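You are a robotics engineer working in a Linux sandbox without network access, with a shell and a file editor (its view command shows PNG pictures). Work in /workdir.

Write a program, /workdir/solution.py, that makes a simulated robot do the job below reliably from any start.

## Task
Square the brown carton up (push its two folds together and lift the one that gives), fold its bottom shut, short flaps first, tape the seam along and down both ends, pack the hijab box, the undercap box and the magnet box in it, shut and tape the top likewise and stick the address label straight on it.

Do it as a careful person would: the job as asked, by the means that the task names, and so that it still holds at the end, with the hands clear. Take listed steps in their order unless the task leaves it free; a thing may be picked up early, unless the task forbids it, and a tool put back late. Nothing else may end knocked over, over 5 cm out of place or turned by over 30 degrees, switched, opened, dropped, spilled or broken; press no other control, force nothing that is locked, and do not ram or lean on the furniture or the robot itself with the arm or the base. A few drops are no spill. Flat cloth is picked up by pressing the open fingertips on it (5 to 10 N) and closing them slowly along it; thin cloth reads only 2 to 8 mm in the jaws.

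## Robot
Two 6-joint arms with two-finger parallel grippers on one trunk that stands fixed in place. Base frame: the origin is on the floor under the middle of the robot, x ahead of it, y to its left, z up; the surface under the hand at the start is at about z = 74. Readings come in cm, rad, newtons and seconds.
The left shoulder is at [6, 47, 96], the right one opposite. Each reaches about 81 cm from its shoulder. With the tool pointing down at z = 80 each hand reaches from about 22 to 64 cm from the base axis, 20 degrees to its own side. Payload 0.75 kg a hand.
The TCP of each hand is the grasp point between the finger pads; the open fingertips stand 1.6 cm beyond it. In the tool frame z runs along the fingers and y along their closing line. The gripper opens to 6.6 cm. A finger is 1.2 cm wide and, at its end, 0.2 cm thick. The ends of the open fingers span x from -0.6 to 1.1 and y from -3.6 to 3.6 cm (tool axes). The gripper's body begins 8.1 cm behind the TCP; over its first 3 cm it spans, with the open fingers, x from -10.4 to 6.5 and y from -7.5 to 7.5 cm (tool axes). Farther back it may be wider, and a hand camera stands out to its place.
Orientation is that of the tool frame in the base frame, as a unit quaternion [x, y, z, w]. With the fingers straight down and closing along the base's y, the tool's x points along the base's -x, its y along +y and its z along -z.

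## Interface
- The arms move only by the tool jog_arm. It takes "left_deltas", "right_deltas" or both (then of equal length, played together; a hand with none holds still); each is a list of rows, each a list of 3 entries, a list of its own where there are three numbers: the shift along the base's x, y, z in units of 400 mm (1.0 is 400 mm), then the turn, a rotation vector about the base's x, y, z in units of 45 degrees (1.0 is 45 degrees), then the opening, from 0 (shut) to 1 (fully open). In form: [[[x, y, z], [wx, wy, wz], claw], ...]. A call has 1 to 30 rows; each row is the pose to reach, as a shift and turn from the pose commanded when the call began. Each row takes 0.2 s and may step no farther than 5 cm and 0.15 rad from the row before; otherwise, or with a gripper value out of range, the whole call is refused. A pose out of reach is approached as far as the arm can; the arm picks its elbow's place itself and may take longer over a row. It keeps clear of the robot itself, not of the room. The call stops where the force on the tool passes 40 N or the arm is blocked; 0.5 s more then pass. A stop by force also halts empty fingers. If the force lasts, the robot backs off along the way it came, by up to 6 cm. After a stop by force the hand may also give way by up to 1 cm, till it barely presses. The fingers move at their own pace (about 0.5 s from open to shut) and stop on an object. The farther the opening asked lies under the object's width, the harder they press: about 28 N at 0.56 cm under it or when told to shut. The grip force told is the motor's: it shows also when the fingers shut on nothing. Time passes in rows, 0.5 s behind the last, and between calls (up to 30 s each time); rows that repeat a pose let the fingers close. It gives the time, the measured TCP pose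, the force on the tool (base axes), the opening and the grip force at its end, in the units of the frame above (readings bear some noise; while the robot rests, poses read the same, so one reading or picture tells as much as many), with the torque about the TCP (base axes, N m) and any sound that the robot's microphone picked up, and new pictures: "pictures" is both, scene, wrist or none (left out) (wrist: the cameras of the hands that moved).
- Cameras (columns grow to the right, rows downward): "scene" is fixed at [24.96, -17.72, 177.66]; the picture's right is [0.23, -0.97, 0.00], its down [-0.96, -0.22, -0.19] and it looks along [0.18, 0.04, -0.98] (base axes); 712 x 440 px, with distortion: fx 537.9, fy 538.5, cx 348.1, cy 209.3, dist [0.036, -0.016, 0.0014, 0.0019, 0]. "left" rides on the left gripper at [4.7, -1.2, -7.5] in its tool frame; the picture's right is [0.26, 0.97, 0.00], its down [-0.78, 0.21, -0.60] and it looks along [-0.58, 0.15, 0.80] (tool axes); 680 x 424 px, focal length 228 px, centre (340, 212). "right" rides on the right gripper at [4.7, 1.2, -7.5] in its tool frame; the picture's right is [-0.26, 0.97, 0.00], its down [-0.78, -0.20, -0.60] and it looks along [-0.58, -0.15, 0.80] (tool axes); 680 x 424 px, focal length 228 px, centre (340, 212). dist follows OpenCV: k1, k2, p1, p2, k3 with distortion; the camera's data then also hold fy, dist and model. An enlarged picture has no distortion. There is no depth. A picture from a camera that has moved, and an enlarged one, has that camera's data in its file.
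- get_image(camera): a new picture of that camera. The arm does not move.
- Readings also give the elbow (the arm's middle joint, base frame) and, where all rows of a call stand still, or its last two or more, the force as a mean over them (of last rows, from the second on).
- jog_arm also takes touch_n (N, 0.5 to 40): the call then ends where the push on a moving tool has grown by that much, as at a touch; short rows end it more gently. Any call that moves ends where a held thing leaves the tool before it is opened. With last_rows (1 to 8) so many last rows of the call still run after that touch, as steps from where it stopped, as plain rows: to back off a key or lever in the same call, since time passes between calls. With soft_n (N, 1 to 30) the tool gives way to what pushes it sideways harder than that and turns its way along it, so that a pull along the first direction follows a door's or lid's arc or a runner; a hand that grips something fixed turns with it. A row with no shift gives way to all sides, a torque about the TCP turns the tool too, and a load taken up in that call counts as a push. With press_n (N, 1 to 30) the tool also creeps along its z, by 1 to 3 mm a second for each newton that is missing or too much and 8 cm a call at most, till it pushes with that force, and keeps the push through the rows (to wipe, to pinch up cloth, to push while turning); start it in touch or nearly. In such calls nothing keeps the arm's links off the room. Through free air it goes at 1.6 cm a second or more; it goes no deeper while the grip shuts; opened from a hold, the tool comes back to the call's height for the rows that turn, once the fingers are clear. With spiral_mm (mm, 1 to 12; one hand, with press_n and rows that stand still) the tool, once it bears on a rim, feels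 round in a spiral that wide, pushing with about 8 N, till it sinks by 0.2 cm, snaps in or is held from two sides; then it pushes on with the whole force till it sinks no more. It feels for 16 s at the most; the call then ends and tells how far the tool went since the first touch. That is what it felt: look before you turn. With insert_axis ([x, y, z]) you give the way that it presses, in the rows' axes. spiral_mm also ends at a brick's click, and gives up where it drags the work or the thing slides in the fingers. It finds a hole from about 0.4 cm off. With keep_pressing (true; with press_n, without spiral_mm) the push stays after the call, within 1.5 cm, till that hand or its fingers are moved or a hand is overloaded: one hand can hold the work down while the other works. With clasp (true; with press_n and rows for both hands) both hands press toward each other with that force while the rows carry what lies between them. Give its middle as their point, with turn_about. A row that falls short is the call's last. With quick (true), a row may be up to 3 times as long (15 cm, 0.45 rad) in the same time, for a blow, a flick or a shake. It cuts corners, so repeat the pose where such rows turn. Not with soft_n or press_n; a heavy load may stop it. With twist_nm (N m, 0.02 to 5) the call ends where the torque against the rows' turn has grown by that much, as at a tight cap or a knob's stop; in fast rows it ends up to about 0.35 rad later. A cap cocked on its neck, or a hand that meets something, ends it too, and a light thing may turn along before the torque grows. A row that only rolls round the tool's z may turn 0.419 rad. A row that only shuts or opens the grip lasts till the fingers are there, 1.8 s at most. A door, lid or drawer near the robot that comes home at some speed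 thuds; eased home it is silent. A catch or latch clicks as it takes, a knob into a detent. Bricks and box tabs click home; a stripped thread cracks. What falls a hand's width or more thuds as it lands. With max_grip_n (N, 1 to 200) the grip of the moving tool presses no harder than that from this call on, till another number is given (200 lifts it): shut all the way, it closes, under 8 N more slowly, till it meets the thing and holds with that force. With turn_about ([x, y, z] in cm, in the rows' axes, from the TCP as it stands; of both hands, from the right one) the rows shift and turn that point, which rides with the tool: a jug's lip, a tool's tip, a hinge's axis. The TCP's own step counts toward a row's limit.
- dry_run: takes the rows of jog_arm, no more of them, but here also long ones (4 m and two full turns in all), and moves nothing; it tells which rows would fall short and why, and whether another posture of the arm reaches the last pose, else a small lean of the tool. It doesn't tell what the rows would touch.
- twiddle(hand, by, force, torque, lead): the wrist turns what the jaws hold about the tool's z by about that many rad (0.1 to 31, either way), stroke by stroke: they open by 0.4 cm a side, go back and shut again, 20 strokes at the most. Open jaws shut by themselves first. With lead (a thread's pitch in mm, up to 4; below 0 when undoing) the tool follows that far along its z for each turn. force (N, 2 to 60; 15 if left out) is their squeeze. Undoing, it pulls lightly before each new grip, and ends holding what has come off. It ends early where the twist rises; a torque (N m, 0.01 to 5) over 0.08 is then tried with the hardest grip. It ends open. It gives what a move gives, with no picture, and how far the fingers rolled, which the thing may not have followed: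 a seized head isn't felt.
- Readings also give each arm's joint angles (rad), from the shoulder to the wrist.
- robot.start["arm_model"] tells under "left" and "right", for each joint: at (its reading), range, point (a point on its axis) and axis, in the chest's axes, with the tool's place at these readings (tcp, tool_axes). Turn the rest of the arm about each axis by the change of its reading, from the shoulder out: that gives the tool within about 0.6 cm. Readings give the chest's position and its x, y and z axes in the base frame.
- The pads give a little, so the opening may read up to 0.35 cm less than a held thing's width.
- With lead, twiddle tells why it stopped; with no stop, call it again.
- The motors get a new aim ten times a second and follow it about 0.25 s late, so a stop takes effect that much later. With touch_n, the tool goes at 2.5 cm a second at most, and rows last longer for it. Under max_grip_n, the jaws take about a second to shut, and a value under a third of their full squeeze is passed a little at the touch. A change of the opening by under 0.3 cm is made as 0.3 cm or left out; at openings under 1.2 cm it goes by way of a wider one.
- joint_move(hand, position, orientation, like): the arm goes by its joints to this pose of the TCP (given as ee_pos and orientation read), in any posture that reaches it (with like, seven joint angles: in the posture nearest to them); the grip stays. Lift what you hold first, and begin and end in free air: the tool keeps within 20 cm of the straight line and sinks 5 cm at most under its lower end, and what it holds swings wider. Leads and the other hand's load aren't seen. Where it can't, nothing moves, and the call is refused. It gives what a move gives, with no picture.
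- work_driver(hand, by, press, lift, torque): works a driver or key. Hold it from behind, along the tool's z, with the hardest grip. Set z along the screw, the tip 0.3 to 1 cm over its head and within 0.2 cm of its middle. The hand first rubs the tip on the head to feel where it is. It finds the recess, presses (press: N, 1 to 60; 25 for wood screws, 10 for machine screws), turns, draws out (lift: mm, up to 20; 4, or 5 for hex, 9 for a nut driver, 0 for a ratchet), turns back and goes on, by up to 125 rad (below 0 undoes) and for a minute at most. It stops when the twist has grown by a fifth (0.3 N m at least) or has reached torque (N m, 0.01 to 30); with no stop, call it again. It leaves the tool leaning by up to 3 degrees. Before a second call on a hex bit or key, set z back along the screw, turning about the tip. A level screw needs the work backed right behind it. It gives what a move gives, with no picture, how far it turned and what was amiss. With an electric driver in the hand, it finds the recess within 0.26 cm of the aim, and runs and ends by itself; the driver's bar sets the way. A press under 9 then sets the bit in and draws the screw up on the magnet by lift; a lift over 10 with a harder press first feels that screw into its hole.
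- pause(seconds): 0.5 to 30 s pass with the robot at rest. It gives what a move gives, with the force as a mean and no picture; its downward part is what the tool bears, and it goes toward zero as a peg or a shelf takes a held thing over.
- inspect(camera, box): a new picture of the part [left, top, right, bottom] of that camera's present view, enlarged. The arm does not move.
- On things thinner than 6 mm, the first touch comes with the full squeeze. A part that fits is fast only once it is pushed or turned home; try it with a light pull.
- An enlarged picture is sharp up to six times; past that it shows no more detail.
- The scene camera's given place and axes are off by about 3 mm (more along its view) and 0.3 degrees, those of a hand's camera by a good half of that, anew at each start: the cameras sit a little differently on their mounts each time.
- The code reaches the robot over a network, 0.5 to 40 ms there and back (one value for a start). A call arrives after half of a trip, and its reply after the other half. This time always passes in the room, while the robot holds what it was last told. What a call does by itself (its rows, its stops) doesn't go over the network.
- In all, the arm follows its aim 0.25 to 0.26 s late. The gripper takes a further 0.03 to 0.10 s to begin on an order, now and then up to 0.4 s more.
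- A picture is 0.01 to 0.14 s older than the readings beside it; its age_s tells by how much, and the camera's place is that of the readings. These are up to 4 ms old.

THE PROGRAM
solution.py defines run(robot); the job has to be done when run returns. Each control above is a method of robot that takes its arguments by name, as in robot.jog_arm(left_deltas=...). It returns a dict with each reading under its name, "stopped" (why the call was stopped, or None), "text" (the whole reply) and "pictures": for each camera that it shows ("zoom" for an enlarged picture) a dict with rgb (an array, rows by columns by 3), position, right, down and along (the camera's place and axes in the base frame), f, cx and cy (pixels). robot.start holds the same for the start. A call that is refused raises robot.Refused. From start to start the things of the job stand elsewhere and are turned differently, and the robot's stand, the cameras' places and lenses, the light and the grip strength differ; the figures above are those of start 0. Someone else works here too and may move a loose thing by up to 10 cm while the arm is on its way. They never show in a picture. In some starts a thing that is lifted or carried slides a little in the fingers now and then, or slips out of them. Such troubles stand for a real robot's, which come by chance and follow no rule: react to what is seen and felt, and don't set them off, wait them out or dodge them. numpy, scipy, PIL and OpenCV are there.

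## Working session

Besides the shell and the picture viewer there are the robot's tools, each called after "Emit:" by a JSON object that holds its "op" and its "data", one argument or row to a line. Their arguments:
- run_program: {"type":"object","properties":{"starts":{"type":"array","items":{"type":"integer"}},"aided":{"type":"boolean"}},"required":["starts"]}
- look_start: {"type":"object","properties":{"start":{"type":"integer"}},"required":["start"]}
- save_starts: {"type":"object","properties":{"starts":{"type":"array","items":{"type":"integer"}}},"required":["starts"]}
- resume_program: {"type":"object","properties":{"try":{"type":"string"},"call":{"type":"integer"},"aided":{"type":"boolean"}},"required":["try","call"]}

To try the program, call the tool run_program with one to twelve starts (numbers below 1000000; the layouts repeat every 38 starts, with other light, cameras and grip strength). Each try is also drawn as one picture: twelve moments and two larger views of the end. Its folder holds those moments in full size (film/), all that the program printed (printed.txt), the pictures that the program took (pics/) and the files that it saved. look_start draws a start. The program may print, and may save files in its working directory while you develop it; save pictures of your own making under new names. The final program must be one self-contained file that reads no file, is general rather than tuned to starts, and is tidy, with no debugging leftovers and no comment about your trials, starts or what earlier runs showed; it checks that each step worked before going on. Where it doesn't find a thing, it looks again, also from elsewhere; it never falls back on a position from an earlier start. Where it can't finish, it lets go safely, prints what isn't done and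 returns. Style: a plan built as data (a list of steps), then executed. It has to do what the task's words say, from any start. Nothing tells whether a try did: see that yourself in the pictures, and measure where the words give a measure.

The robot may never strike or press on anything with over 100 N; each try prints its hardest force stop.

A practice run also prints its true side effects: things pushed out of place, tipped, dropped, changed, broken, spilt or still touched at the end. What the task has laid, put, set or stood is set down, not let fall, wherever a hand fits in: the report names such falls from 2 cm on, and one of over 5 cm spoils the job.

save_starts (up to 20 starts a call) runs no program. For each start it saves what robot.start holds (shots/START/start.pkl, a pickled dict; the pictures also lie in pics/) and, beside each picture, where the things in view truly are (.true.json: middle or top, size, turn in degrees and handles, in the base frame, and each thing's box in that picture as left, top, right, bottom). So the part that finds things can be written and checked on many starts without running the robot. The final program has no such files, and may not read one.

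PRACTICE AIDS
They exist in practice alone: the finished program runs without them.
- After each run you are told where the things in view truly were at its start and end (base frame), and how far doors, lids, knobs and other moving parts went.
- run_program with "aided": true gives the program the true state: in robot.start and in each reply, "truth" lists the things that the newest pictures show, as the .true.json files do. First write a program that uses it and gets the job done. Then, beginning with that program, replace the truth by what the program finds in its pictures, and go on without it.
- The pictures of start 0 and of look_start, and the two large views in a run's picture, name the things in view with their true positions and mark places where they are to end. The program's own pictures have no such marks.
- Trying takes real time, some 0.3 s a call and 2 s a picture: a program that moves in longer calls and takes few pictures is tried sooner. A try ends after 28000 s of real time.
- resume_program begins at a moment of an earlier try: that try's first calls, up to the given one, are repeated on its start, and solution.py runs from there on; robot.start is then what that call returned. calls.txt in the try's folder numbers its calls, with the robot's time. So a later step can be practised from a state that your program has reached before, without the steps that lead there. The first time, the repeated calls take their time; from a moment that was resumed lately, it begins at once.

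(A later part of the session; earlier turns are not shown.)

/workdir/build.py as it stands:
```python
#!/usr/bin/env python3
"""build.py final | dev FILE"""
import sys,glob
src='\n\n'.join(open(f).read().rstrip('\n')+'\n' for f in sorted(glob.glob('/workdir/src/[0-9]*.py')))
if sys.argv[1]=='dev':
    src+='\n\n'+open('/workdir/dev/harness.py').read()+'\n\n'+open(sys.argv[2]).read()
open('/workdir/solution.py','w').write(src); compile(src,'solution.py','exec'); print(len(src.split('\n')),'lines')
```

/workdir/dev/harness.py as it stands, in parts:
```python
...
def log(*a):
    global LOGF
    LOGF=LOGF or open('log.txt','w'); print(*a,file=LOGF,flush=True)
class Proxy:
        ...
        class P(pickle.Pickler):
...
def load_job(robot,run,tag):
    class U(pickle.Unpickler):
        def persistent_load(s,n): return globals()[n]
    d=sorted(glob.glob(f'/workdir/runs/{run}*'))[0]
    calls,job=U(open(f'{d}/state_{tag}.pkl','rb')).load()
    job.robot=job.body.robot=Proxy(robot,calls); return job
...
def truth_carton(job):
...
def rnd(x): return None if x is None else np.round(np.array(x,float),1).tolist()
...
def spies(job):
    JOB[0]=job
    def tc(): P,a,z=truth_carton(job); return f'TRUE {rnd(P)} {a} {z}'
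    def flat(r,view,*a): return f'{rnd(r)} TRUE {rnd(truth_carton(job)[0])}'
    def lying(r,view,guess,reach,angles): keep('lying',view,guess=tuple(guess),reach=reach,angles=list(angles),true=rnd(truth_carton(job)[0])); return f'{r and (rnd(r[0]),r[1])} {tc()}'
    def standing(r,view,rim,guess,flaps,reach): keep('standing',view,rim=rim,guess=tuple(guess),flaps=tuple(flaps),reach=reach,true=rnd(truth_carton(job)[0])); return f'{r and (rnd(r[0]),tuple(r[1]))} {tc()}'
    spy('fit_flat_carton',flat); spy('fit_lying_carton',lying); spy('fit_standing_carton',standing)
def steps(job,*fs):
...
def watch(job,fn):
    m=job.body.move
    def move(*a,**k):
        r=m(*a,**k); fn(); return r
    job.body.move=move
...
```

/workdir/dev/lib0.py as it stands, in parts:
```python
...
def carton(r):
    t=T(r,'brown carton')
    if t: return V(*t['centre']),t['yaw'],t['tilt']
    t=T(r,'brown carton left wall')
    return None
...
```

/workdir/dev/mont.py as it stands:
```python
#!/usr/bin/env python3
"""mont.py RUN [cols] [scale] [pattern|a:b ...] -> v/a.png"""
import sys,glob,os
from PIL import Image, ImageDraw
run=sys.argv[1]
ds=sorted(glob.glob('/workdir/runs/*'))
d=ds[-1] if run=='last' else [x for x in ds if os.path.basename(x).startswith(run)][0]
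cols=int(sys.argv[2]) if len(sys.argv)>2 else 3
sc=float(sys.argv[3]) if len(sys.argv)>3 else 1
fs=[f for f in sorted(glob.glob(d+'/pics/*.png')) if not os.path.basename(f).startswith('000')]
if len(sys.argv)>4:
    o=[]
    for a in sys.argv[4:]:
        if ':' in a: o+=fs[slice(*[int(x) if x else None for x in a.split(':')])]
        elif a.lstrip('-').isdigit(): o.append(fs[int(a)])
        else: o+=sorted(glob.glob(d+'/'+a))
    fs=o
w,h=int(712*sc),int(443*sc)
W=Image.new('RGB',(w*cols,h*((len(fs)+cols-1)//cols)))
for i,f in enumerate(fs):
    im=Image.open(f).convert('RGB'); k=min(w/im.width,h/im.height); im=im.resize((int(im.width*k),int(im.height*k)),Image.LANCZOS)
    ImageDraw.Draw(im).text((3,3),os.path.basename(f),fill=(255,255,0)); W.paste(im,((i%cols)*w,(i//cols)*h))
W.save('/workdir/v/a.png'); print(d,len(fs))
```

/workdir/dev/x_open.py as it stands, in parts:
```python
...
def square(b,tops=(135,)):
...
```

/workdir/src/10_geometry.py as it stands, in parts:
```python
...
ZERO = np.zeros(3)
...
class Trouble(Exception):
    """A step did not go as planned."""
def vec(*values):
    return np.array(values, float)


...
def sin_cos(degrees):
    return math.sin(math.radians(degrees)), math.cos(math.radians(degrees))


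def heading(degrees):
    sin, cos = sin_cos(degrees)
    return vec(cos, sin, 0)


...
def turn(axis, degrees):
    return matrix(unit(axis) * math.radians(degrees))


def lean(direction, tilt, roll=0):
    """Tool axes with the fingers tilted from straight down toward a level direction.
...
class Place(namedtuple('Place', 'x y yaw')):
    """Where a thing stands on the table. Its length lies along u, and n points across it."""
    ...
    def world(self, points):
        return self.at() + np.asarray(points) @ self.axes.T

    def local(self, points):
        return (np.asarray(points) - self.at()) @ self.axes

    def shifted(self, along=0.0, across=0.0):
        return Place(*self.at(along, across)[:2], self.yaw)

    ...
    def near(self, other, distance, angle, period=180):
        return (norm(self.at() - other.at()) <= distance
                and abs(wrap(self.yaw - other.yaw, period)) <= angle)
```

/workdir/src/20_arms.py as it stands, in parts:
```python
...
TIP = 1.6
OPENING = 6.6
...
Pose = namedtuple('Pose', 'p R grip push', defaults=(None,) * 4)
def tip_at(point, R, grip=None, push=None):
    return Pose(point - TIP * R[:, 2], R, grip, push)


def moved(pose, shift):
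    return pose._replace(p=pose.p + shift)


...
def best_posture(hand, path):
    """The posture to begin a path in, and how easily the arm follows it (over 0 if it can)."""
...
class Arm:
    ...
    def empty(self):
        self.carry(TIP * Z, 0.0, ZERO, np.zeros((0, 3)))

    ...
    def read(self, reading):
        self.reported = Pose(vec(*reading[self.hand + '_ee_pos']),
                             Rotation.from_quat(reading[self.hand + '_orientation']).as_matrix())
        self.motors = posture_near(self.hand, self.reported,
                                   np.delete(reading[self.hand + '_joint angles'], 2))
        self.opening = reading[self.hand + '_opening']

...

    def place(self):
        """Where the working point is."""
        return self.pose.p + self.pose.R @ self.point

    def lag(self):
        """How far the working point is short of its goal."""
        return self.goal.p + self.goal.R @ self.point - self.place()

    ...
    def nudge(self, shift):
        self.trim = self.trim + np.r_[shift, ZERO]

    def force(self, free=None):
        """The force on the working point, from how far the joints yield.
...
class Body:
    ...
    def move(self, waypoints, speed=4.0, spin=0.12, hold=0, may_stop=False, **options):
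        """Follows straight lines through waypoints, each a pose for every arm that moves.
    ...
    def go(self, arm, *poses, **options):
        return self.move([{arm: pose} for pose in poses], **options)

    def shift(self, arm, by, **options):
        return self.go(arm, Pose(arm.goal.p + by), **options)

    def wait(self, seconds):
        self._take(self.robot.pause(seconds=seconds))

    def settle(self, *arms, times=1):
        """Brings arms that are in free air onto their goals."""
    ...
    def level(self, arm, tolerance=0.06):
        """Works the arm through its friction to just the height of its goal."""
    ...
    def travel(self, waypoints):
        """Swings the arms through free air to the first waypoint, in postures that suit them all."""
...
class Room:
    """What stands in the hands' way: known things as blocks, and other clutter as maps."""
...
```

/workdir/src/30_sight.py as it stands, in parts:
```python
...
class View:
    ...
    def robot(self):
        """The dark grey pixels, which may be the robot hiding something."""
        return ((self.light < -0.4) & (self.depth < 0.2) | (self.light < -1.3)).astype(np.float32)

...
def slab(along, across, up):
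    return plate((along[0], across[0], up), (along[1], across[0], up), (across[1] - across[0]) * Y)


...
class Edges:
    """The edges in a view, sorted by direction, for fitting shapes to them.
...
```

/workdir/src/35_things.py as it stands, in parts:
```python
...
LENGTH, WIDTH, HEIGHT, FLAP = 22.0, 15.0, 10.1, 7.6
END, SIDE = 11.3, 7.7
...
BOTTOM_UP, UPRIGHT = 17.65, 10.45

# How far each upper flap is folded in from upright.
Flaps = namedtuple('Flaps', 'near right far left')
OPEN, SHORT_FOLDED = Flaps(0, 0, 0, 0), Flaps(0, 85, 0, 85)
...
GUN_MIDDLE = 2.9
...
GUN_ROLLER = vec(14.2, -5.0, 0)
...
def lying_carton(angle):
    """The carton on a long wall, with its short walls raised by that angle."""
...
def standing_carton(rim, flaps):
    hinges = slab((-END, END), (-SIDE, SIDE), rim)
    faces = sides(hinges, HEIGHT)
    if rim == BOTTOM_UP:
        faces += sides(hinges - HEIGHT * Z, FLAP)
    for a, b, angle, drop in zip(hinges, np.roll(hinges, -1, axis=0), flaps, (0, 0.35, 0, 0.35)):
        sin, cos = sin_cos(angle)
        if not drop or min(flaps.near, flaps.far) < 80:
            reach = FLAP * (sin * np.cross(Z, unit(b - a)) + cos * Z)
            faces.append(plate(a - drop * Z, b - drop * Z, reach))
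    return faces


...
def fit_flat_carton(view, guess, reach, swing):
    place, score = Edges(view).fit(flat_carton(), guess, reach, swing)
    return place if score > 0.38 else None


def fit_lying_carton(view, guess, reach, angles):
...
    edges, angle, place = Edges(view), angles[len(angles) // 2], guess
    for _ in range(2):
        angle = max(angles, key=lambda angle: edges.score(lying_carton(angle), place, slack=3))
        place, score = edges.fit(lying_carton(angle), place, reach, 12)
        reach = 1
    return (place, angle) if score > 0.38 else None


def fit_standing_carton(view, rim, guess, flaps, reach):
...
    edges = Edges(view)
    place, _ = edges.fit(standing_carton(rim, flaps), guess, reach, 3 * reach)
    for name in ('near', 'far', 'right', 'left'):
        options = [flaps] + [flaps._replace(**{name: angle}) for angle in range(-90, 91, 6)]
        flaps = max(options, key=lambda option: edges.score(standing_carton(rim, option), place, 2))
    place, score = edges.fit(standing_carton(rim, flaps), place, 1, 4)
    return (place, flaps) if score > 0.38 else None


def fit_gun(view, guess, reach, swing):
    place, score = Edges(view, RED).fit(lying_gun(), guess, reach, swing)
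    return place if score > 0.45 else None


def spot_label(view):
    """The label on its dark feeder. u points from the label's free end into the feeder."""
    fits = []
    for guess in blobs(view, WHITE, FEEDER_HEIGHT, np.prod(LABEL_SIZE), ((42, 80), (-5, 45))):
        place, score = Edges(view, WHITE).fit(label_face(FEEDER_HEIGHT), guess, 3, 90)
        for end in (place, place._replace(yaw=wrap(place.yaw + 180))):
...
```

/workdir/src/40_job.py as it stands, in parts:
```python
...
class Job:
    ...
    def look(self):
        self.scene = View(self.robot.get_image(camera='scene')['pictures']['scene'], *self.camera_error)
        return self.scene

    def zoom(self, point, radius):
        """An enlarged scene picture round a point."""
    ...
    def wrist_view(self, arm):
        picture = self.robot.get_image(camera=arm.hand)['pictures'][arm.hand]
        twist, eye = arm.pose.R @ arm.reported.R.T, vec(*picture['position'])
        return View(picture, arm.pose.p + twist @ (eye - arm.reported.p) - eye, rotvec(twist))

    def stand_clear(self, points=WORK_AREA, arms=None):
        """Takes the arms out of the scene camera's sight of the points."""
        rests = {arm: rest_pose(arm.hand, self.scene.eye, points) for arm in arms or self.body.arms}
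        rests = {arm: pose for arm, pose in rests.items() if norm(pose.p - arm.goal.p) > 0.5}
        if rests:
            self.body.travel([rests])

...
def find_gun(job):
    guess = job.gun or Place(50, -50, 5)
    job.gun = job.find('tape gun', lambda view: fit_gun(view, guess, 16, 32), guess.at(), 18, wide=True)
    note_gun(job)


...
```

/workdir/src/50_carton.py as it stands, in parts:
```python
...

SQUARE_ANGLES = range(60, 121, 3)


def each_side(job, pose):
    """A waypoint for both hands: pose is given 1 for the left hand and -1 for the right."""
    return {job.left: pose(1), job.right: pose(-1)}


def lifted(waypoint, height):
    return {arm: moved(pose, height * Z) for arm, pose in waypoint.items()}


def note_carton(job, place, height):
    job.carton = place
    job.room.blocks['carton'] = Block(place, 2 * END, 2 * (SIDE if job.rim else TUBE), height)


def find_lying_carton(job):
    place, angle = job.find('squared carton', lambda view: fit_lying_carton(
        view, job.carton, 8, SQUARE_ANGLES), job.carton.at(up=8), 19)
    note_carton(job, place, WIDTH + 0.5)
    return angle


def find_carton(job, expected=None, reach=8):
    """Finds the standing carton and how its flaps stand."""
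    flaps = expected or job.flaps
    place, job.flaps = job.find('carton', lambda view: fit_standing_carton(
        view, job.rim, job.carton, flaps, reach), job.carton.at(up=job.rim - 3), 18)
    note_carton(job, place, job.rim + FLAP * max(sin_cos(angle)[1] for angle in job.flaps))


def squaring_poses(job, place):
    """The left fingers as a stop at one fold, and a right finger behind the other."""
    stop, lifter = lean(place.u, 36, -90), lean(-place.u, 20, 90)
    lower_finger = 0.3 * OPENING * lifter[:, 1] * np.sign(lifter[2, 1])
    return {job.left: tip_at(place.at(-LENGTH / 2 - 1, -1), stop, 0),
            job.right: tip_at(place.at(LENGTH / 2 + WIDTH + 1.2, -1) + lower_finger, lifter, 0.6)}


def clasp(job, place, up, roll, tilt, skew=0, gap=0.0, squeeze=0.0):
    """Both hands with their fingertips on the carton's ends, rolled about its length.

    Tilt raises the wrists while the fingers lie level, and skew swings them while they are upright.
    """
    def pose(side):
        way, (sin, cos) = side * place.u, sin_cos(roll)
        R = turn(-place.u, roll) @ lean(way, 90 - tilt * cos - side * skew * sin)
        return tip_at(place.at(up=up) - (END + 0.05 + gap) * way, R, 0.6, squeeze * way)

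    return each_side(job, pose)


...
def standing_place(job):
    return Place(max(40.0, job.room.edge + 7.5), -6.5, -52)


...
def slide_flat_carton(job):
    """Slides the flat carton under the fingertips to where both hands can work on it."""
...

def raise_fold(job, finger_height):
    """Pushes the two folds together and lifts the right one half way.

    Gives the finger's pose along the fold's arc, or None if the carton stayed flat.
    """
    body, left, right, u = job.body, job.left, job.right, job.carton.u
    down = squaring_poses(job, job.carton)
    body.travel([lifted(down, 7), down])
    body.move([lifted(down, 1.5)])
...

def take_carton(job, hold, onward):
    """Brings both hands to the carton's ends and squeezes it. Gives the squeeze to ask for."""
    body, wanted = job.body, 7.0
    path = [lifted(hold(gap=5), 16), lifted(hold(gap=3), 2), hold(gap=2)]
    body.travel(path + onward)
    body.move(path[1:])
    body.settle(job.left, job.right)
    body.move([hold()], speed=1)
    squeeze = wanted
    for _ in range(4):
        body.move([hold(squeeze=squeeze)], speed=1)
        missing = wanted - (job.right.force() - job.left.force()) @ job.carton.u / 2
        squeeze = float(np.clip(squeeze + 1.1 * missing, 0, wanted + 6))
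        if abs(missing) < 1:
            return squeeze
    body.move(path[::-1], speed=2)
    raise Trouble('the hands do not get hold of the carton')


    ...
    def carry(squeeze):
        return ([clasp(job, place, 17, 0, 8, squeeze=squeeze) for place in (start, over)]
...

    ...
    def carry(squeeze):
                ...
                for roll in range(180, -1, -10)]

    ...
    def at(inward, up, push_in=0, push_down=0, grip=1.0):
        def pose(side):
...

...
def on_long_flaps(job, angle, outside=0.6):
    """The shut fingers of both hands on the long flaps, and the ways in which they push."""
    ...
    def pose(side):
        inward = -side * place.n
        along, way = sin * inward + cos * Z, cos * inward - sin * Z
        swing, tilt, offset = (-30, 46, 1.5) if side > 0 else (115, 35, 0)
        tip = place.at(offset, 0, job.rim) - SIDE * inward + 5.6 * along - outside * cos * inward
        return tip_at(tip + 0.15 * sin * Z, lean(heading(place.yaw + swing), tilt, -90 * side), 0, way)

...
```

```bash
cd /workdir; ./lg | grep tip
```

```text
86 84 tip [12.33 -0.7  15.3 ] [40.8, -12.5, -89.0] 85 (74.3, 1) [array([12.5 , -0.02, 15.3 ])]
(70, 0) 86 tip [16.61 -0.57 14.26] [40.4, -12.6, -91.0] 67 (74.3, 0) [array([16.8 ,  0.09, 14.3 ])]
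(55, 0) 88 tip [20.22 -0.57 12.61] [40.5, -12.5, -91.0] 51 (74.4, 1) [array([20.3 ,  0.15, 12.6 ])]
(45, 0) 90 tip [21.94 -0.7  11.  ] [40.5, -12.5, -91.0] 28 (74.2, 0) [array([24.3 ,  0.02,  7.4 ])]
(40, 0) 92 tip [22.7  -0.73  9.94] [40.5, -12.5, -91.0] 28 (74.2, 0) [array([24.3 ,  0.02,  7.4 ])]
(40, -2) 94 tip [24.44 -0.94 11.  ] [40.5, -12.5, -91.0] 28 (74.2, 0) [array([24.3 ,  0.02,  7.4 ])]
(40, -5) 96 tip [26.78 -0.75 13.02] [40.5, -12.5, -91.0] 28 (74.2, 0) [array([24.3 ,  0.02,  7.4 ])]
```

```bash
cd /workdir; python - <<'E'
p='src/20_arms.py'; s=open(p).read()
s=s.replace('''    def place(self):
        """Where the working point is."""''','''    def at(self, place, R, grip=None, push=None):
        """The pose that puts the working point at a place."""
        return Pose(place - R @ self.point, R, grip, push)

    def place(self):
        """Where the working point is."""''')
open(p,'w').write(s)
p='src/50_carton.py'; s=open(p).read()
a=s.index('def squaring_poses'); b=s.index('def clasp')
s=s[:a]+'''def squaring_poses(job, place):
    """The left fingers as a stop at one fold, and the outer right finger behind the other."""
    lifter = lean(-place.u, 20, 90)
    behind = place.at(LENGTH / 2 + WIDTH + 1.2, -1)
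    return {job.left: tip_at(place.at(-LENGTH / 2 - 1, -1), lean(place.u, 36, -90), 0),
            job.right: Pose(behind - lifter @ OUTER_FINGER, lifter, FOLD_GRIP)}


'''+s[b:]
s=s.replace('''SQUARE_ANGLES = range(60, 121, 3)
''','''SQUARE_ANGLES = range(60, 121, 3)
FOLD_GRIP = 0.6
OUTER_FINGER, INNER_FINGER = (vec(0, side * FOLD_GRIP * OPENING / 2, TIP) for side in (-1, 1))
''')
a=s.index('def raise_fold'); b=s.index('def take_carton')
s=s[:a]+'''def on_arc(hinge, u, angle, radius=WIDTH):
    sin, cos = sin_cos(angle)
    return hinge + radius * (cos * u + sin * Z)


def raise_fold(job, finger_height):
    """Pushes the two folds together and lifts the right one until the carton is square.

    Gives the hinge that the fold turns about, or None if the carton stayed flat.
    """
    body, left, right, u = job.body, job.left, job.right, job.carton.u
    down = squaring_poses(job, job.carton)
    body.travel([lifted(down, 7), down])
    body.move([lifted(down, 1.5)])
    body.settle(left, right)
    seen = fit_flat_carton(job.look(), job.carton, 2, 5)
    if not seen or not seen.near(job.carton, 0.7, 2.5):
        body.move([lifted(down, 8)])
        return None
    right.point = OUTER_FINGER
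    body.move([lifted(down, -0.6)], speed=0.6)
    body.move([{left: Pose(left.pose.p - 0.3 * Z), right: Pose(right.pose.p + finger_height * Z)}],
              speed=0.7)
    for _ in range(3):
        body.shift(right, -0.65 * u)
        body.level(right)
    body.shift(right, -1.8 * u, speed=0.7)
    hinge = right.place() - WIDTH * u - 0.52 * Z

    def arc(angle, inward, ahead=0.5):
        return right.at(on_arc(hinge, u, angle, WIDTH - inward) - ahead * u, down[right].R)

    body.go(right, arc(14, 1.8, 0), arc(14, 0, 4), speed=0.6)
    body.go(right, arc(25, 2.8), arc(40, 2.2), arc(55, 1.6), speed=1.2)
    seen = fit_lying_carton(job.zoom(job.carton.at(4, 0, 6), 22), job.carton, 2, range(2, 80, 4))
    if seen and seen[1] > 30:
        body.go(right, arc(65, 1.4), arc(75, 1.3), arc(86, 1.3), speed=1.2)
        return hinge
    body.go(right, arc(40, 1), arc(20, 0), arc(10, -1), arc(10, -3), speed=1.2)
    body.move([lifted(down, 8)], speed=2)
    right.empty()
    return None


def bend_past_square(job, hinge):
    """Rolls the right hand out of the fold onto the top wall, and leans the carton over with it."""
    body, left, right, place = job.body, job.left, job.right, job.carton
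    fold, stop, u = right.place(), left.goal.p, place.u
    angle = math.degrees(math.acos((fold - hinge) @ u / WIDTH))
    body.go(right, right.at(fold, turn(place.n, 6) @ lean(place.n, 0), push=-4 * u - 6 * Z), spin=0.06)
    right.point = INNER_FINGER
    hinge = fold - FOLD_GRIP * OPENING * u + 0.3 * Z - on_arc(ZERO, u, angle)

    def on_top(angle, down, ahead=0.0):
        return right.at(on_arc(hinge, u, angle), turn(place.n, -10) @ lean(place.n, 18),
                        push=-ahead * u - down * Z)

    body.go(right, on_top(angle, 12, 4), spin=0.06)
    body.go(left, Pose(stop - 2 * u + Z), Pose(stop - 14 * u + 14 * Z))
    body.go(right, on_top(92, 12, 4), on_top(102, 11, 2.5), on_top(112, 9.5, 1), on_top(123, 8),
            on_top(135, 7), speed=1.2)
    body.wait(30)
    body.go(right, on_top(122, 5), on_top(110, 3), on_top(98, 2), on_top(92, 0), speed=1.2)
    body.shift(right, 6 * Z, speed=2)
    right.empty()


def square_up(job):
    for finger_height in (0.88, 0.8, 0.96, 0.88, 0.72, 1.04):
        slide_flat_carton(job)
        hinge = raise_fold(job, finger_height)
        if hinge is not None:
            break
    else:
        raise Trouble('the flat carton does not open')
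    bend_past_square(job, hinge)
    note_carton(job, job.carton, WIDTH + 0.5)
    if abs(find_lying_carton(job) - 90) > 13:
        raise Trouble('the carton does not stay square')


'''+s[b:]
open(p,'w').write(s)
E
cat > dev/r3.py <<'E'
def run(robot):
    job=load_job(robot,'072','57'); spies(job); a=job.right
    def fn():
        if job.robot.time>126 and not job.rim:
            job.look(); P,ang,z=truth_carton(job)
            log(job.robot.calls,'tip',P and P.local(a.place()),'lag',a.lag(),'F',a.force(),rnd(P),ang.get('lw'),z,[P.local(t['pivot']) for t in job.robot.newest if t['name'] in('brown carton back wall',) and P])
    watch(job,fn)
    square_up(job); del job.body.move
    steps(job,stand_bottom_up,partial(fold_short_flaps,angle=135),fold_long_flaps)
E
python build.py dev dev/r3.py
```

```text
1669 lines
```

Emit:
{"op": "resume_program", "data": {
  "try": "072_start22",
  "call": 57,
  "aided": true
}}

```text
start 22: the program ran to its end; ended at 238 s after 68 calls; force stops 0; side effects: none; picture: runs/077_start22/film.png
truly, at the start (base frame, cm): brown carton middle [38.6, -7.2, 74.2], turned -85.0 degrees; hijab box middle [48.9, 30.0, 75.9], turned -92.0 degrees; brown carton inside top [34.2, -7.5, 81.8], turned -85.0 degrees; undercap box middle [47.6, 11.6, 75.7], turned 17.0 degrees; magnet box middle [34.1, 22.8, 75.3], turned -104.0 degrees; address label middle [60.0, 24.3, 81.5], turned -60.0 degrees; rung bracket middle [38.3, 40.5, 76.1], turned -90.0 degrees; brown carton left bottom flap middle [29.9, -4.4, 74.8], turned to 0.0 degrees (shut 90.0, open 0.0); brown carton front bottom flap middle [29.8, -7.9, 74.2], turned to 0.0 degrees (shut 90.0, open 0.0); rung bracket middle [44.1, 40.5, 76.1],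 turned -86.0 degrees; brown carton left wall middle [38.4, -3.7, 74.8], turned to 2.0 degrees (shut 90.0, open 0.0); rung bracket middle [32.5, 40.5, 76.1], turned -94.0 degrees; rung bracket middle [49.9, 40.5, 76.1], turned -94.0 degrees; brown carton back bottom flap middle [31.0, -22.8, 75.1], turned to 0.0 degrees (shut 90.0, open 0.0); brown carton back wall middle [39.9, -22.1, 75.1], turned to 178.0 degrees (shut 90.0, open 0.0); rung middle [46.5, 45.7, 75.9], turned 0.0 degrees
truly, at the end (base frame, cm): brown carton middle [34.2, -12.9, 86.6], turned -55.0 degrees; hijab box middle [48.9, 30.0, 75.9], turned -92.0 degrees; brown carton inside top [40.5, -8.5, 91.1], turned -55.0 degrees; undercap box middle [47.6, 11.6, 75.7], turned 17.0 degrees; magnet box middle [34.1, 22.8, 75.3], turned -104.0 degrees; address label middle [60.0, 24.3, 81.5], turned -60.0 degrees; brown carton front bottom flap middle [34.1, -13.0, 95.5], turned to -1.3 degrees (shut 90.0, open 0.0); brown carton right bottom flap middle [44.9, -14.7, 91.8], turned to 82.4 degrees (shut 90.0, open 0.0); rung bracket middle [32.5, 40.5, 76.1], turned -94.0 degrees; brown carton right wall middle [47.0, -17.9, 86.6], turned to 87.9 degrees (shut 90.0, open 0.0); rung bracket middle [38.3, 40.5, 76.1], turned -90.0 degrees; rung bracket middle [44.1, 40.5, 76.1], turned -86.0 degrees; rung middle [46.5, 45.7, 75.9], turned 0.0 degrees; brown carton left bottom flap middle [36.2, -2.6, 92.3], turned to 75.2 degrees (shut 90.0, open 0.0); brown carton front top flap middle [34.2, -12.9, 77.8], turned to 1.1 degrees (shut 90.0, open 0.0); rung bracket middle [49.9, 40.5, 76.1], turned -94.0 degrees
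truly, parts that move: brown carton left bottom flap turns from 90 (shut) to 0 (open) degrees: 0 at the start, 0 to 125.5 on the way, 75.2 at the end; brown carton front bottom flap turns from 90 (shut) to 0 (open) degrees: 0 at the start, -1.4 to 1.3 on the way, -1.3 at the end; brown carton left wall turns from 90 (shut) to 0 (open) degrees: 2 at the start, 2 to 135 on the way, 87.9 at the end; brown carton back bottom flap turns from 90 (shut) to 0 (open) degrees: 0 at the start, -1.4 to 0 on the way, -1.3 at the end; brown carton back wall turns from 90 (shut) to 0 (open) degrees: 178 at the start, 45 to 178 on the way, 92.1 at the end; brown carton right bottom flap turns from 90 (shut) to 0 (open) degrees: -0 at the start, -0 to 137 on the way, 82.4 at the end; brown carton left top flap turns from 90 (shut) to 0 (open) degrees: 0 at the start, 0 to 0 on the way, -0 at the end; brown carton back top flap turns from 90 (shut) to 0 (open) degrees: 0 at the start, 0 to 1.7 on the way, 0.8 at the end
FAILED fold_long_flaps Trouble('the left arm cannot reach that')
```

```bash
cd /workdir; ./lg | tail -n +6
```

```text
   fit_lying_carton ([41.5, -14.1, -90.7], 62) TRUE [41.4, -12.0, -90.0] {'lw': 48, 'bw': 132, 'lbf': 0, 'rbf': 0, 'ltf': 0, 'bbf': 0, 'btf': 0, 'fbf': 0, 'ftf': 0} (74.2, 0) 0.6s
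83 tip [13.07 -0.73 15.17] lag [-0.88  1.12 -1.26] F [-2.75 -6.29 18.33] [41.4, -12.1, -90.0] 82 (74.3, 1) [array([13.3, -0.1, 15.2])]
85 tip [12.52 -1.08 15.21] lag [ 0.34 -0.55 -0.04] F [ 1.85 -1.11  6.4 ] [41.4, -12.1, -90.0] 83 (74.3, 1) [array([12.9, -0.3, 15.3])]
87 tip [ 8.63 -1.15 15.82] lag [ 0.4  -0.48 -0.35] F [  5.68  -0.47 -12.01] [41.4, -12.1, -90.0] 82 (74.3, 1) [array([13.1, -0.2, 15.2])]
89 tip [ 8.67 -1.06 15.78] lag [ 0.41 -0.44 -0.31] F [ 5.36 -0.47 -9.01] [41.3, -12.1, -90.0] 82 (74.2, 0) [array([13.2, -0.1, 15.2])]
91 tip [-4.16 -0.96 11.39] lag [ 0.28  0.61 -0.23] F [-0.61 -1.92 -0.15] [41.3, -13.8, -90.0] 135 (74.2, 0) [array([ 0.4,  0. , 10.9])]
94 tip [ 3.1  -0.91 15.6 ] lag [ 0.21  0.   -0.06] F [-0.78  0.2   0.25] [41.3, -16.0, -89.0] 103 (74.2, 0) [array([ 7.6 ,  0.07, 15.  ])]
96 tip [ 3.48 -0.75 21.05] lag [0.04 0.38 0.49] F [ 1.21  0.49 -3.04] [41.3, -16.0, -89.0] 93 (74.2, 0) [array([10.3 ,  0.12, 15.3 ])]
98 tip [ 20.49 -12.89  30.76] lag [-0.11  0.28  0.24] F [ 0.94 -0.13 -4.76] [41.3, -16.0, -89.0] None (74.2, 0) [array([10.3 ,  0.12, 15.3 ])]
   fit_lying_carton ([41.4, -13.5, -89.2], 84) TRUE [41.3, -16.0, -89.0] {'rbf': 0, 'bbf': 0, 'rw': 93, 'bw': 87, 'rtf': 0, 'btf': 0} (74.2, 0) 1.2s
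>> stand_bottom_up call 99 t=174
   fit_standing_carton ([40.9, -8.8, -54.8], (6, 18, 0, -30)) TRUE [38.5, -5.2, -53.0] {'fbf': 1, 'rbf': 0, 'rw': 74, 'lbf': 0} (86.6, 90) 1.6s
>> fold_short_flaps call 115 t=210
   !! call 120 stopped in row 7 (right hand): the held thing left the tool; the commanded pose is now the measured one 
   fit_standing_carton ([40.5, -8.8, -56.5], (6, 85, 6, 84)) TRUE [40.4, -8.6, -55.0] {'fbf': -1, 'rbf': 82, 'rw': 88, 'lbf': 75, 'ftf': 1} (86.6, 90) 1.6s
>> fold_long_flaps call 125 t=238
Traceback (most recent call last):
  File "solution.py", line 1644, in steps
    try: f(job)
         ~^^^^^
  File "solution.py", line 1548, in fold_long_flaps
    body.travel([lifted(beside(first - 20), 5), beside(first - 20), beside(0), beside(90)])
    ~~~~~~~~~~~^^^^^^^^^^^^^^^^^^^^^^^^^^^^^^^^^^^^^^^^^^^^^^^^^^^^^^^^^^^^^^^^^^^^^^^^^^^^
  File "solution.py", line 487, in travel
    raise Trouble(f'the {arm.hand} arm cannot reach that')
<run_path>.Trouble: the left arm cannot reach that
```

```bash
cd /workdir; python dev/mont.py last 2 1.0 'pics/*zoom.png'
```

```text
/workdir/runs/077_start22 4
```

View /workdir/v/a.png

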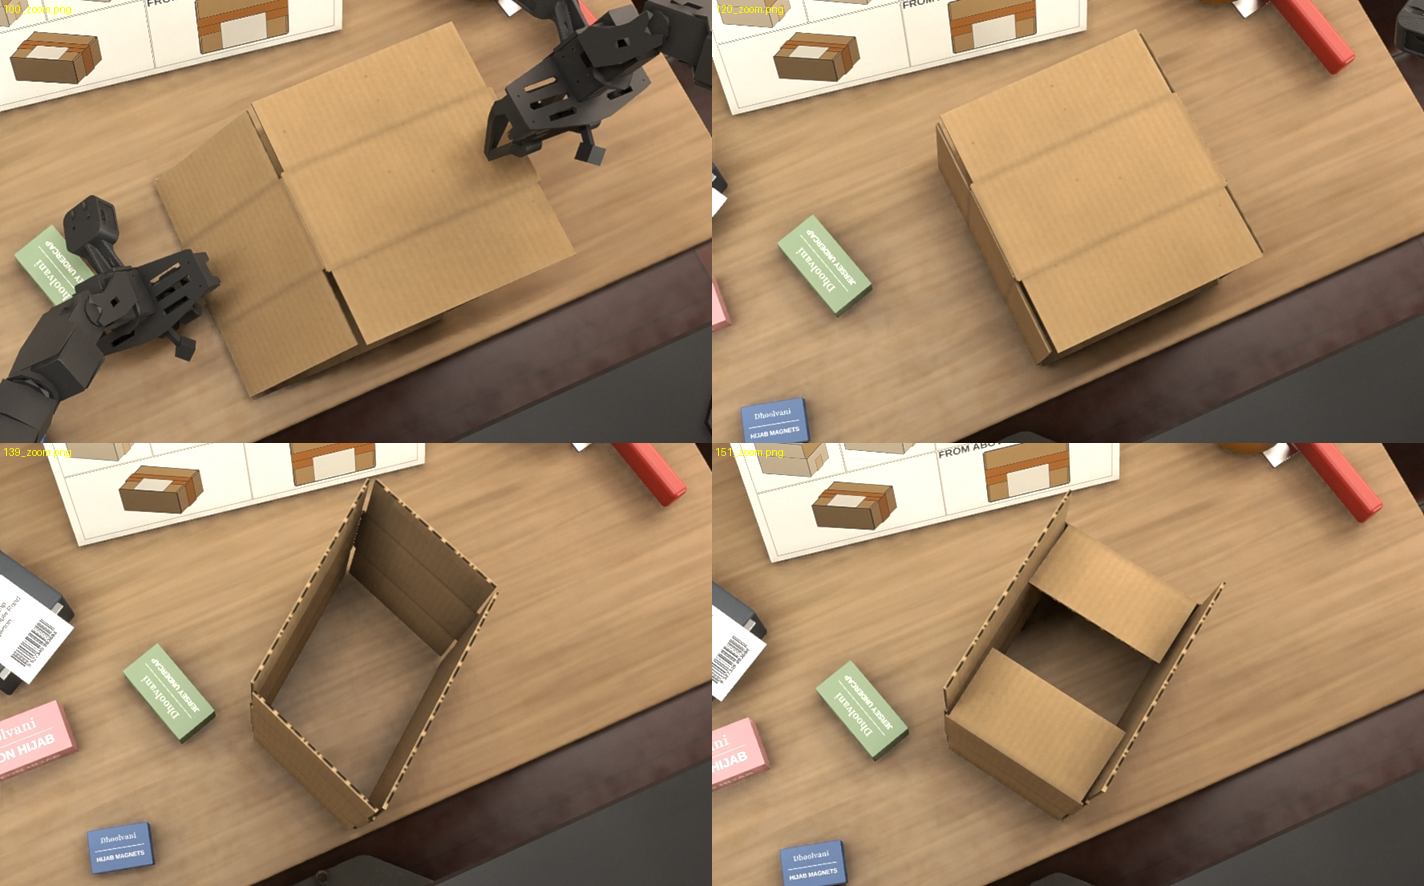

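```bash
cd /workdir; python - <<'E'
p='src/35_things.py'; s=open(p).read()
s=s.replace("""# How far each upper flap is folded in from upright.
Flaps = namedtuple('Flaps', 'near right far left')""","""# How far each upper flap is folded in from upright, and how far the walls are out of square.
Flaps = namedtuple('Flaps', 'near right far left shear', defaults=(0,))""")
s=s.replace("""    hinges = slab((-END, END), (-SIDE, SIDE), rim)
""","""    sin, cos = sin_cos(flaps.shear)
    hinges = slab((-END, END), (-SIDE, SIDE), rim) @ np.array([X, vec(sin, cos, 0), Z])
""")
a=s.index('def fit_lying_carton'); b=s.index('def fit_gun')
s=s[:a]+'''def fit_lying_carton(view, guess, reach, angles):
    """The place of the lying carton and the angle of its short walls, or None."""
    edges, angle, place = Edges(view), angles[len(angles) // 2], guess
    for _ in range(3):
        place, score = edges.fit(lying_carton(angle), place, reach, 3 * reach)
        options = [(place.shifted(share * WIDTH * (sin_cos(angle)[1] - sin_cos(other)[1])), other)
                   for other in angles for share in (0, 0.5, 1)]
        place, angle = max(options, key=lambda option: edges.score(lying_carton(option[1]), option[0], 2))
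        reach = 1
    return (place, angle) if score > 0.38 else None


def fit_standing_carton(view, rim, guess, flaps, reach):
    """The place of the standing carton and the angles of its flaps, or None."""
    edges = Edges(view)

    def fit(flaps, place, reach):
        place, score = edges.fit(standing_carton(rim, flaps), place, reach, 3 * reach)
        return score, place, flaps

    loose = rim == BOTTOM_UP and flaps.left < 45
    _, place, flaps = max(fit(flaps._replace(shear=shear), guess, reach)
                          for shear in ((-24, -16, -8, 0, 8, 16, 24) if loose else (0,)))
    for name in ('near', 'far', 'right', 'left'):
        options = [flaps] + [flaps._replace(**{name: angle}) for angle in range(-90, 91, 6)]
        flaps = max(options, key=lambda option: edges.score(standing_carton(rim, option), place, 2))
    score, place, flaps = fit(flaps, place, 1)
    return (place, flaps) if score > 0.38 else None


'''+s[b:]
open(p,'w').write(s)
p='src/50_carton.py'; s=open(p).read()
s=s.replace("""    note_carton(job, place, WIDTH + 0.5)
    return angle
""","""    note_carton(job, place.shifted(WIDTH / 2 * sin_cos(angle)[1]), WIDTH + 0.5)
    return angle
""")
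s=s.replace("""max(sin_cos(angle)[1] for angle in job.flaps))""","""max(sin_cos(angle)[1] for angle in job.flaps[:4]))""")
s=s.replace("""        swing, tilt, offset = (-30, 46, 1.5) if side > 0 else (115, 35, 0)
""","""        swing, tilt, offset = (-30, 55 - 9 * max(sin, 0), 1.5) if side > 0 else (115, 35, 0)
""")
s=s.replace("""    return Place(max(40.0, job.room.edge + 7.5), -6.5, -52)""","""    return Place(max(40.0, job.room.edge + 7.5), -6.5, -52)""")
open(p,'w').write(s)
E
cat > src/60_tape.py <<'E'
# --------------------------------------------------------------------------------------------
# Taping
# --------------------------------------------------------------------------------------------

GUN_HOLD = Pose(vec(-3.4, -1.8, -0.3), lean(X, 7, 180))
GUN_WEIGHT = 4.5
GUN_EXTENT = np.array([(along, across, up) for up in (-GUN_MIDDLE, GUN_MIDDLE) for along, across in
                       ((-15.5, -1.8), (-9, -1.8), (0, 5), (8, 5.5), (16, 0), (16, -6.5), (8, -6.5))])
ROLLER_RADIUS = 1.2
TAIL = 5.0


def in_hand(points):
    """Points of the gun in the axes of the tool that holds it."""
    return (points - GUN_HOLD.p) @ GUN_HOLD.R


def gun_grasp(place):
    """The right hand on the lying gun's handle, turned a little if its wrist needs that."""
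    def pose(twist):
        return Pose(place.world(GUN_HOLD.p + GUN_MIDDLE * Z), turn(Z, twist) @ place.axes @ GUN_HOLD.R)

    return max(map(pose, (0, 3.5, -3.5, 7, -7)),
               key=lambda pose: min(0.0, best_posture('right', [moved(pose, 8 * Z), pose])[1]))


def holds_gun(job):
    return 1.5 < job.right.opening < 4.0


def take_gun(job):
    body, arm = job.body, job.right
    for _ in range(4):
        find_gun(job)
        grasp = gun_grasp(job.gun)
        body.reach(arm, moved(grasp, 14 * Z)._replace(grip=0.9), grasp)
        body.shift(arm, -7 * Z)
        body.settle(arm)
        seen = fit_gun(job.wrist_view(arm), job.gun, 2, 6)
        if seen and seen.near(job.gun, 1.5, 5, 360):
            grasp = gun_grasp(job.gun)
            body.go(arm, grasp, speed=1.5)
            body.settle(arm)
            body.go(arm, Pose(grip=0), hold=4, max_grip_n=200)
            arm.carry(in_hand(GUN_ROLLER), GUN_WEIGHT, in_hand(2 * X), in_hand(GUN_EXTENT))
            body.shift(arm, 4 * Z, speed=1, hold=3, may_stop=True)
            if holds_gun(job):
                body.shift(arm, 18 * Z - 6 * X, speed=2)
                return
            arm.empty()
            body.go(arm, Pose(grip=0.9), hold=3)
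        body.shift(arm, 10 * Z)
    raise Trouble('the tape gun does not come up')


def put_gun_back(job):
    body, arm, grasp = job.body, job.right, gun_grasp(job.gun)
    body.reach(arm, moved(grasp, 20 * Z - 6 * X), grasp)
    body.go(arm, moved(grasp, 4 * Z))
    body.settle(arm)
    arm.point = arm.centre
    for height in np.arange(2.4, -2, -0.6):
        body.go(arm, moved(grasp, height * Z), speed=0.7)
        if arm.lag()[2] < -0.5:
            break
    arm.empty()
    body.go(arm, arm.pose, Pose(grip=0.9), hold=2)
    body.go(arm, moved(arm.goal, -8 * arm.goal.R[:, 2]), moved(arm.goal, 20 * Z))


def roller_pose(place, point, tilt, push=ZERO):
    """The right hand's pose for the gun's roller at a point (carton axes), its top tilted ahead."""
    R = turn(place.n, -tilt) @ np.column_stack([-Z, place.u, -place.n]) @ GUN_HOLD.R
    return Pose(place.world(point) - R @ in_hand(GUN_ROLLER), R, 0, place.axes @ push)


def seam_path(place, top):
    """The roller's way up the right end, along the top and down the left end."""
    out = END + ROLLER_RADIUS
    return [roller_pose(place, vec(along, 0, top + up), tilt) for along, up, tilt in (
        (out + 4, 8, -25), (out + 3.5, -TAIL, -25), (out, -TAIL, -25), (out, 1.2, -25), (3, 1.2, 10),
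        (-8.5, 1.2, 56), (-out, 0, 56), (-out, -TAIL, 56), (-out, -TAIL, 30), (-out - 2.5, 4, 35))]


class Roller:
    """The gun's roller, feeling its way over the carton.

    Points are in the carton's axes, from the middle of its top.
    """

    def __init__(self, job, top):
        self.body, self.arm, self.place, self.top = job.body, job.right, job.carton, top
        self.error, self.point, self.tilt = ZERO, ZERO, 0

    def at(self):
        return self.place.local(self.arm.place()) - self.top * Z + self.error

    def force(self):
        return self.arm.force(free=self.place.n) @ self.place.axes

    def go(self, point, tilt, push=ZERO):
        self.point, self.tilt = point, tilt
        self.body.go(self.arm, roller_pose(self.place, point + self.top * Z - self.error, tilt, push),
                     speed=1.2, spin=0.06)

    def press(self, point, tilt, normal, tries=3, force=6.0):
        """Goes to a point on a face, and corrects its aim until it presses with that force."""
        for _ in range(tries):
            self.go(point, tilt, -force * normal)
            missing = force - self.force() @ normal
            give = self.arm.give(self.place.axes @ normal)
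            self.error = self.error + np.clip(0.8 * missing * give, -1.5, 1.5) * normal
            self.arm.nudge(-0.5 * self.at()[1] * self.place.n)
            if abs(missing) < 1.3:
                return

    def round_corner(self, way, normal, beyond, force=6.0):
        """Rolls on until it has dropped round the face's edge, and takes that spot as beyond."""
        level = self.at() @ normal
        for _ in range(12):
            self.go(self.point + 0.6 * way, self.tilt, -force * normal)
            if level - self.at() @ normal > 1.0 and self.force() @ normal < 2.8:
                self.error = self.error + (beyond - self.at()) * (1, 0, 1)
                return
        raise Trouble("the tape gun does not find the carton's edge")


def easiest(hand, options):
    """The first of these paths that an arm follows easily, or else the easiest."""
    return max(options, key=lambda path: min(0.05, best_posture(hand, path)[1]))


def holding_paths(place, top):
    """The left hand's ways onto both long flaps near their end, and from there onto the far one."""
    def path(first, second):
        both, far = place.at(-6.5, 0, top), place.at(-3, 5.9, top)
        ahead, aside = lean(place.u, first), lean(heading(place.yaw - 55), second)
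        return [tip_at(both + 12 * Z - 3 * place.u, ahead, 1), tip_at(both, ahead, 1),
                tip_at(both + 5 * Z - 3 * place.u, ahead, 0),
                tip_at(far + 5 * Z - 6 * place.u + 2 * place.n, aside, 0), tip_at(far, aside, 0)]

    return easiest('left', [path(*tilts) for tilts in ((45, 50), (30, 35), (30, 25), (20, 20))])


def press_down(job, arm, pose, force):
    job.body.go(arm, moved(pose, 1.5 * Z)._replace(push=-4 * Z), speed=1.5)
    job.body.go(arm, pose._replace(push=-force * Z), speed=1)


def run_tape(job):
    """Holds the long flaps shut and draws one strip up one end, along the seam and down the other."""
    body, left, right, top = job.body, job.left, job.right, job.rim + 0.2
    holding, path = holding_paths(job.carton, top), seam_path(job.carton, top)
    body.reach(left, *holding)
    body.go(left, moved(holding[1], 7.5 * Z))
    body.settle(left)
    press_down(job, left, holding[1], 10)
    body.reach(right, *path)
    roller, out = Roller(job, top), END + ROLLER_RADIUS
    body.go(right, path[1], speed=2.5)
    body.settle(right, times=2)
    roller.go(vec(out + 1, 0, -TAIL), -25)
    for up in (-TAIL, -3.5, -2):
        roller.press(vec(out, 0, up), -25, X)
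    roller.round_corner(Z, X, vec(10, 0, ROLLER_RADIUS))
    for along, tilt in ((9.8, -25), (8, -15), (5.5, 0), (3, 10)):
        roller.press(vec(along, 0, ROLLER_RADIUS), tilt, Z)
    body.go(left, moved(holding[1], Z)._replace(push=ZERO), *holding[2:4], moved(holding[4], 3 * Z))
    body.settle(left)
    press_down(job, left, holding[4], 10)
    for along, tilt in ((0, 25), (-3, 40), (-6, 52), (-8.5, 56)):
        roller.press(vec(along, 0, ROLLER_RADIUS), tilt, Z, tries=2)
    roller.round_corner(-X, Z, vec(-out, 0, -1.3))
    for up in (-1.5, -3.3, -TAIL):
        roller.press(vec(-out, 0, up), 56, -X)
    cut = False
    for tilt in (50, 43, 36, 29, 22):
        roller.press(roller.point, tilt, -X, tries=1)
        cut = 'snap' in body.heard
        if cut:
            break
    roller.go(roller.point, roller.tilt)
    roller.go(roller.point - 2.5 * X, roller.tilt)
    body.shift(right, 14 * Z, speed=2)
    body.go(left, moved(holding[4], Z)._replace(push=ZERO), moved(holding[3], 4 * Z))
    job.stand_clear(arms=[left])
    if not cut:
        raise Trouble('the tape is not cut')
E
cat > dev/t25.py <<'E'
from load import *
class J: left='left'; right='right'; room=Room(); flaps=OPEN
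def ease(ws): return {h:best_posture(h,[w[h] for w in ws])[1] for h in ws[0]}
def crease(j,P):
    hinge=j.rim-.35
    def at(inward,up):
        def pose(side):
            way=side*P.u; R=turn(np.cross(way,Z),8*(side>0))@lean(P.n,20); return tip_at(P.at(0,3,hinge+up)+(inward-END+.2)*way,R)
        return each_side(j,pose)
    return [at(-7,10),at(1.4,-2.8)]
f=lambda d:' '.join(f'{v:5.2f}' for v in d.values())
if __name__=='__main__':
  for P in[Place(40,-6.5,-52),Place(40,-4,-52),Place(40,-2,-52),Place(38,-4,-52),Place(42.5,-4,-52),Place(40,-4,-58),Place(42.5,-4,-58),Place(42.5,-4,-64),Place(40,-9,-52)]:
    j=J(); j.carton=P; o=f'{tuple(P)}'
    for j.rim in(BOTTOM_UP,UPRIGHT):
        o+=' | cr '+f(ease(crease(j,P)))+' long '+f(ease([on_long_flaps(j,a) for a in(-20,0,45,90)]))+f" gun {best_posture('right',seam_path(P,j.rim+.2))[1]:5.2f} hold {best_posture('left',holding_paths(P,j.rim+.2))[1]:5.2f}"
    o+=' | flip '+f(ease([clasp(j,P,11.6,180,20,gap=3)]+[clasp(j,P,17.5,r,20,10) for r in range(180,-1,-10)]+[clasp(j,P,5,0,20,gap=3),clasp(j,P,23,0,20,gap=5)]))+' set '+f(ease([clasp(j,P,13,90,8,20,gap=3),clasp(j,P,31,90,8,20,gap=5)]))
    print(o)
E
cd dev; python t25.py
```

```text
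(40, -6.5, -52) | cr  0.39  0.28 long  0.43  0.32 gun  0.18 hold  0.10 | cr  0.41  0.49 long  0.37  0.13 gun  0.31 hold  0.28 | flip -0.07 -0.13 set  0.36  0.15
(40, -4, -52) | cr  0.58  0.17 long  0.47  0.34 gun  0.18 hold  0.06 | cr  0.48  0.46 long  0.36  0.14 gun  0.23 hold  0.29 | flip -0.10 -0.18 set  0.30  0.14
(40, -2, -52) | cr  0.64  0.07 long  0.47  0.35 gun  0.17 hold  0.43 | cr  0.53  0.36 long  0.36  0.16 gun  0.17 hold  0.25 | flip -0.12 -0.25 set  0.26  0.13
(38, -4, -52) | cr  0.61  0.32 long  0.43  0.31 gun  0.20 hold  0.06 | cr  0.50  0.49 long  0.32  0.11 gun  0.23 hold  0.27 | flip -0.08 -0.04 set  0.27  0.19
(42.5, -4, -52) | cr  0.49 -0.02 long  0.39  0.37 gun  0.15 hold  0.07 | cr  0.44  0.26 long  0.39  0.19 gun  0.23 hold  0.25 | flip -0.13 -0.42 set  0.34  0.07
(40, -4, -58) | cr  0.60  0.34 long  0.36  0.31 gun  0.04 hold  0.12 | cr  0.50  0.51 long  0.41  0.10 gun  0.11 hold  0.25 | flip -0.33  0.02 set  0.50  0.23
(42.5, -4, -58) | cr  0.55  0.15 long  0.16  0.34 gun  0.02 hold  0.08 | cr  0.46  0.44 long  0.29  0.14 gun  0.10 hold  0.06 | flip -0.24 -0.10 set  0.36  0.17
(42.5, -4, -64) | cr  0.57  0.31 long -0.08  0.33 gun -0.31 hold -0.14 | cr  0.47  0.49 long  0.04  0.13 gun -0.24 hold -0.07 | flip -0.09  0.06 set  0.36  0.25
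(40, -9, -52) | cr  0.17  0.38 long  0.25  0.32 gun  0.18 hold  0.15 | cr  0.29  0.45 long  0.33  0.12 gun  0.37 hold  0.11 | flip -0.03 -0.08 set  0.41  0.16
```

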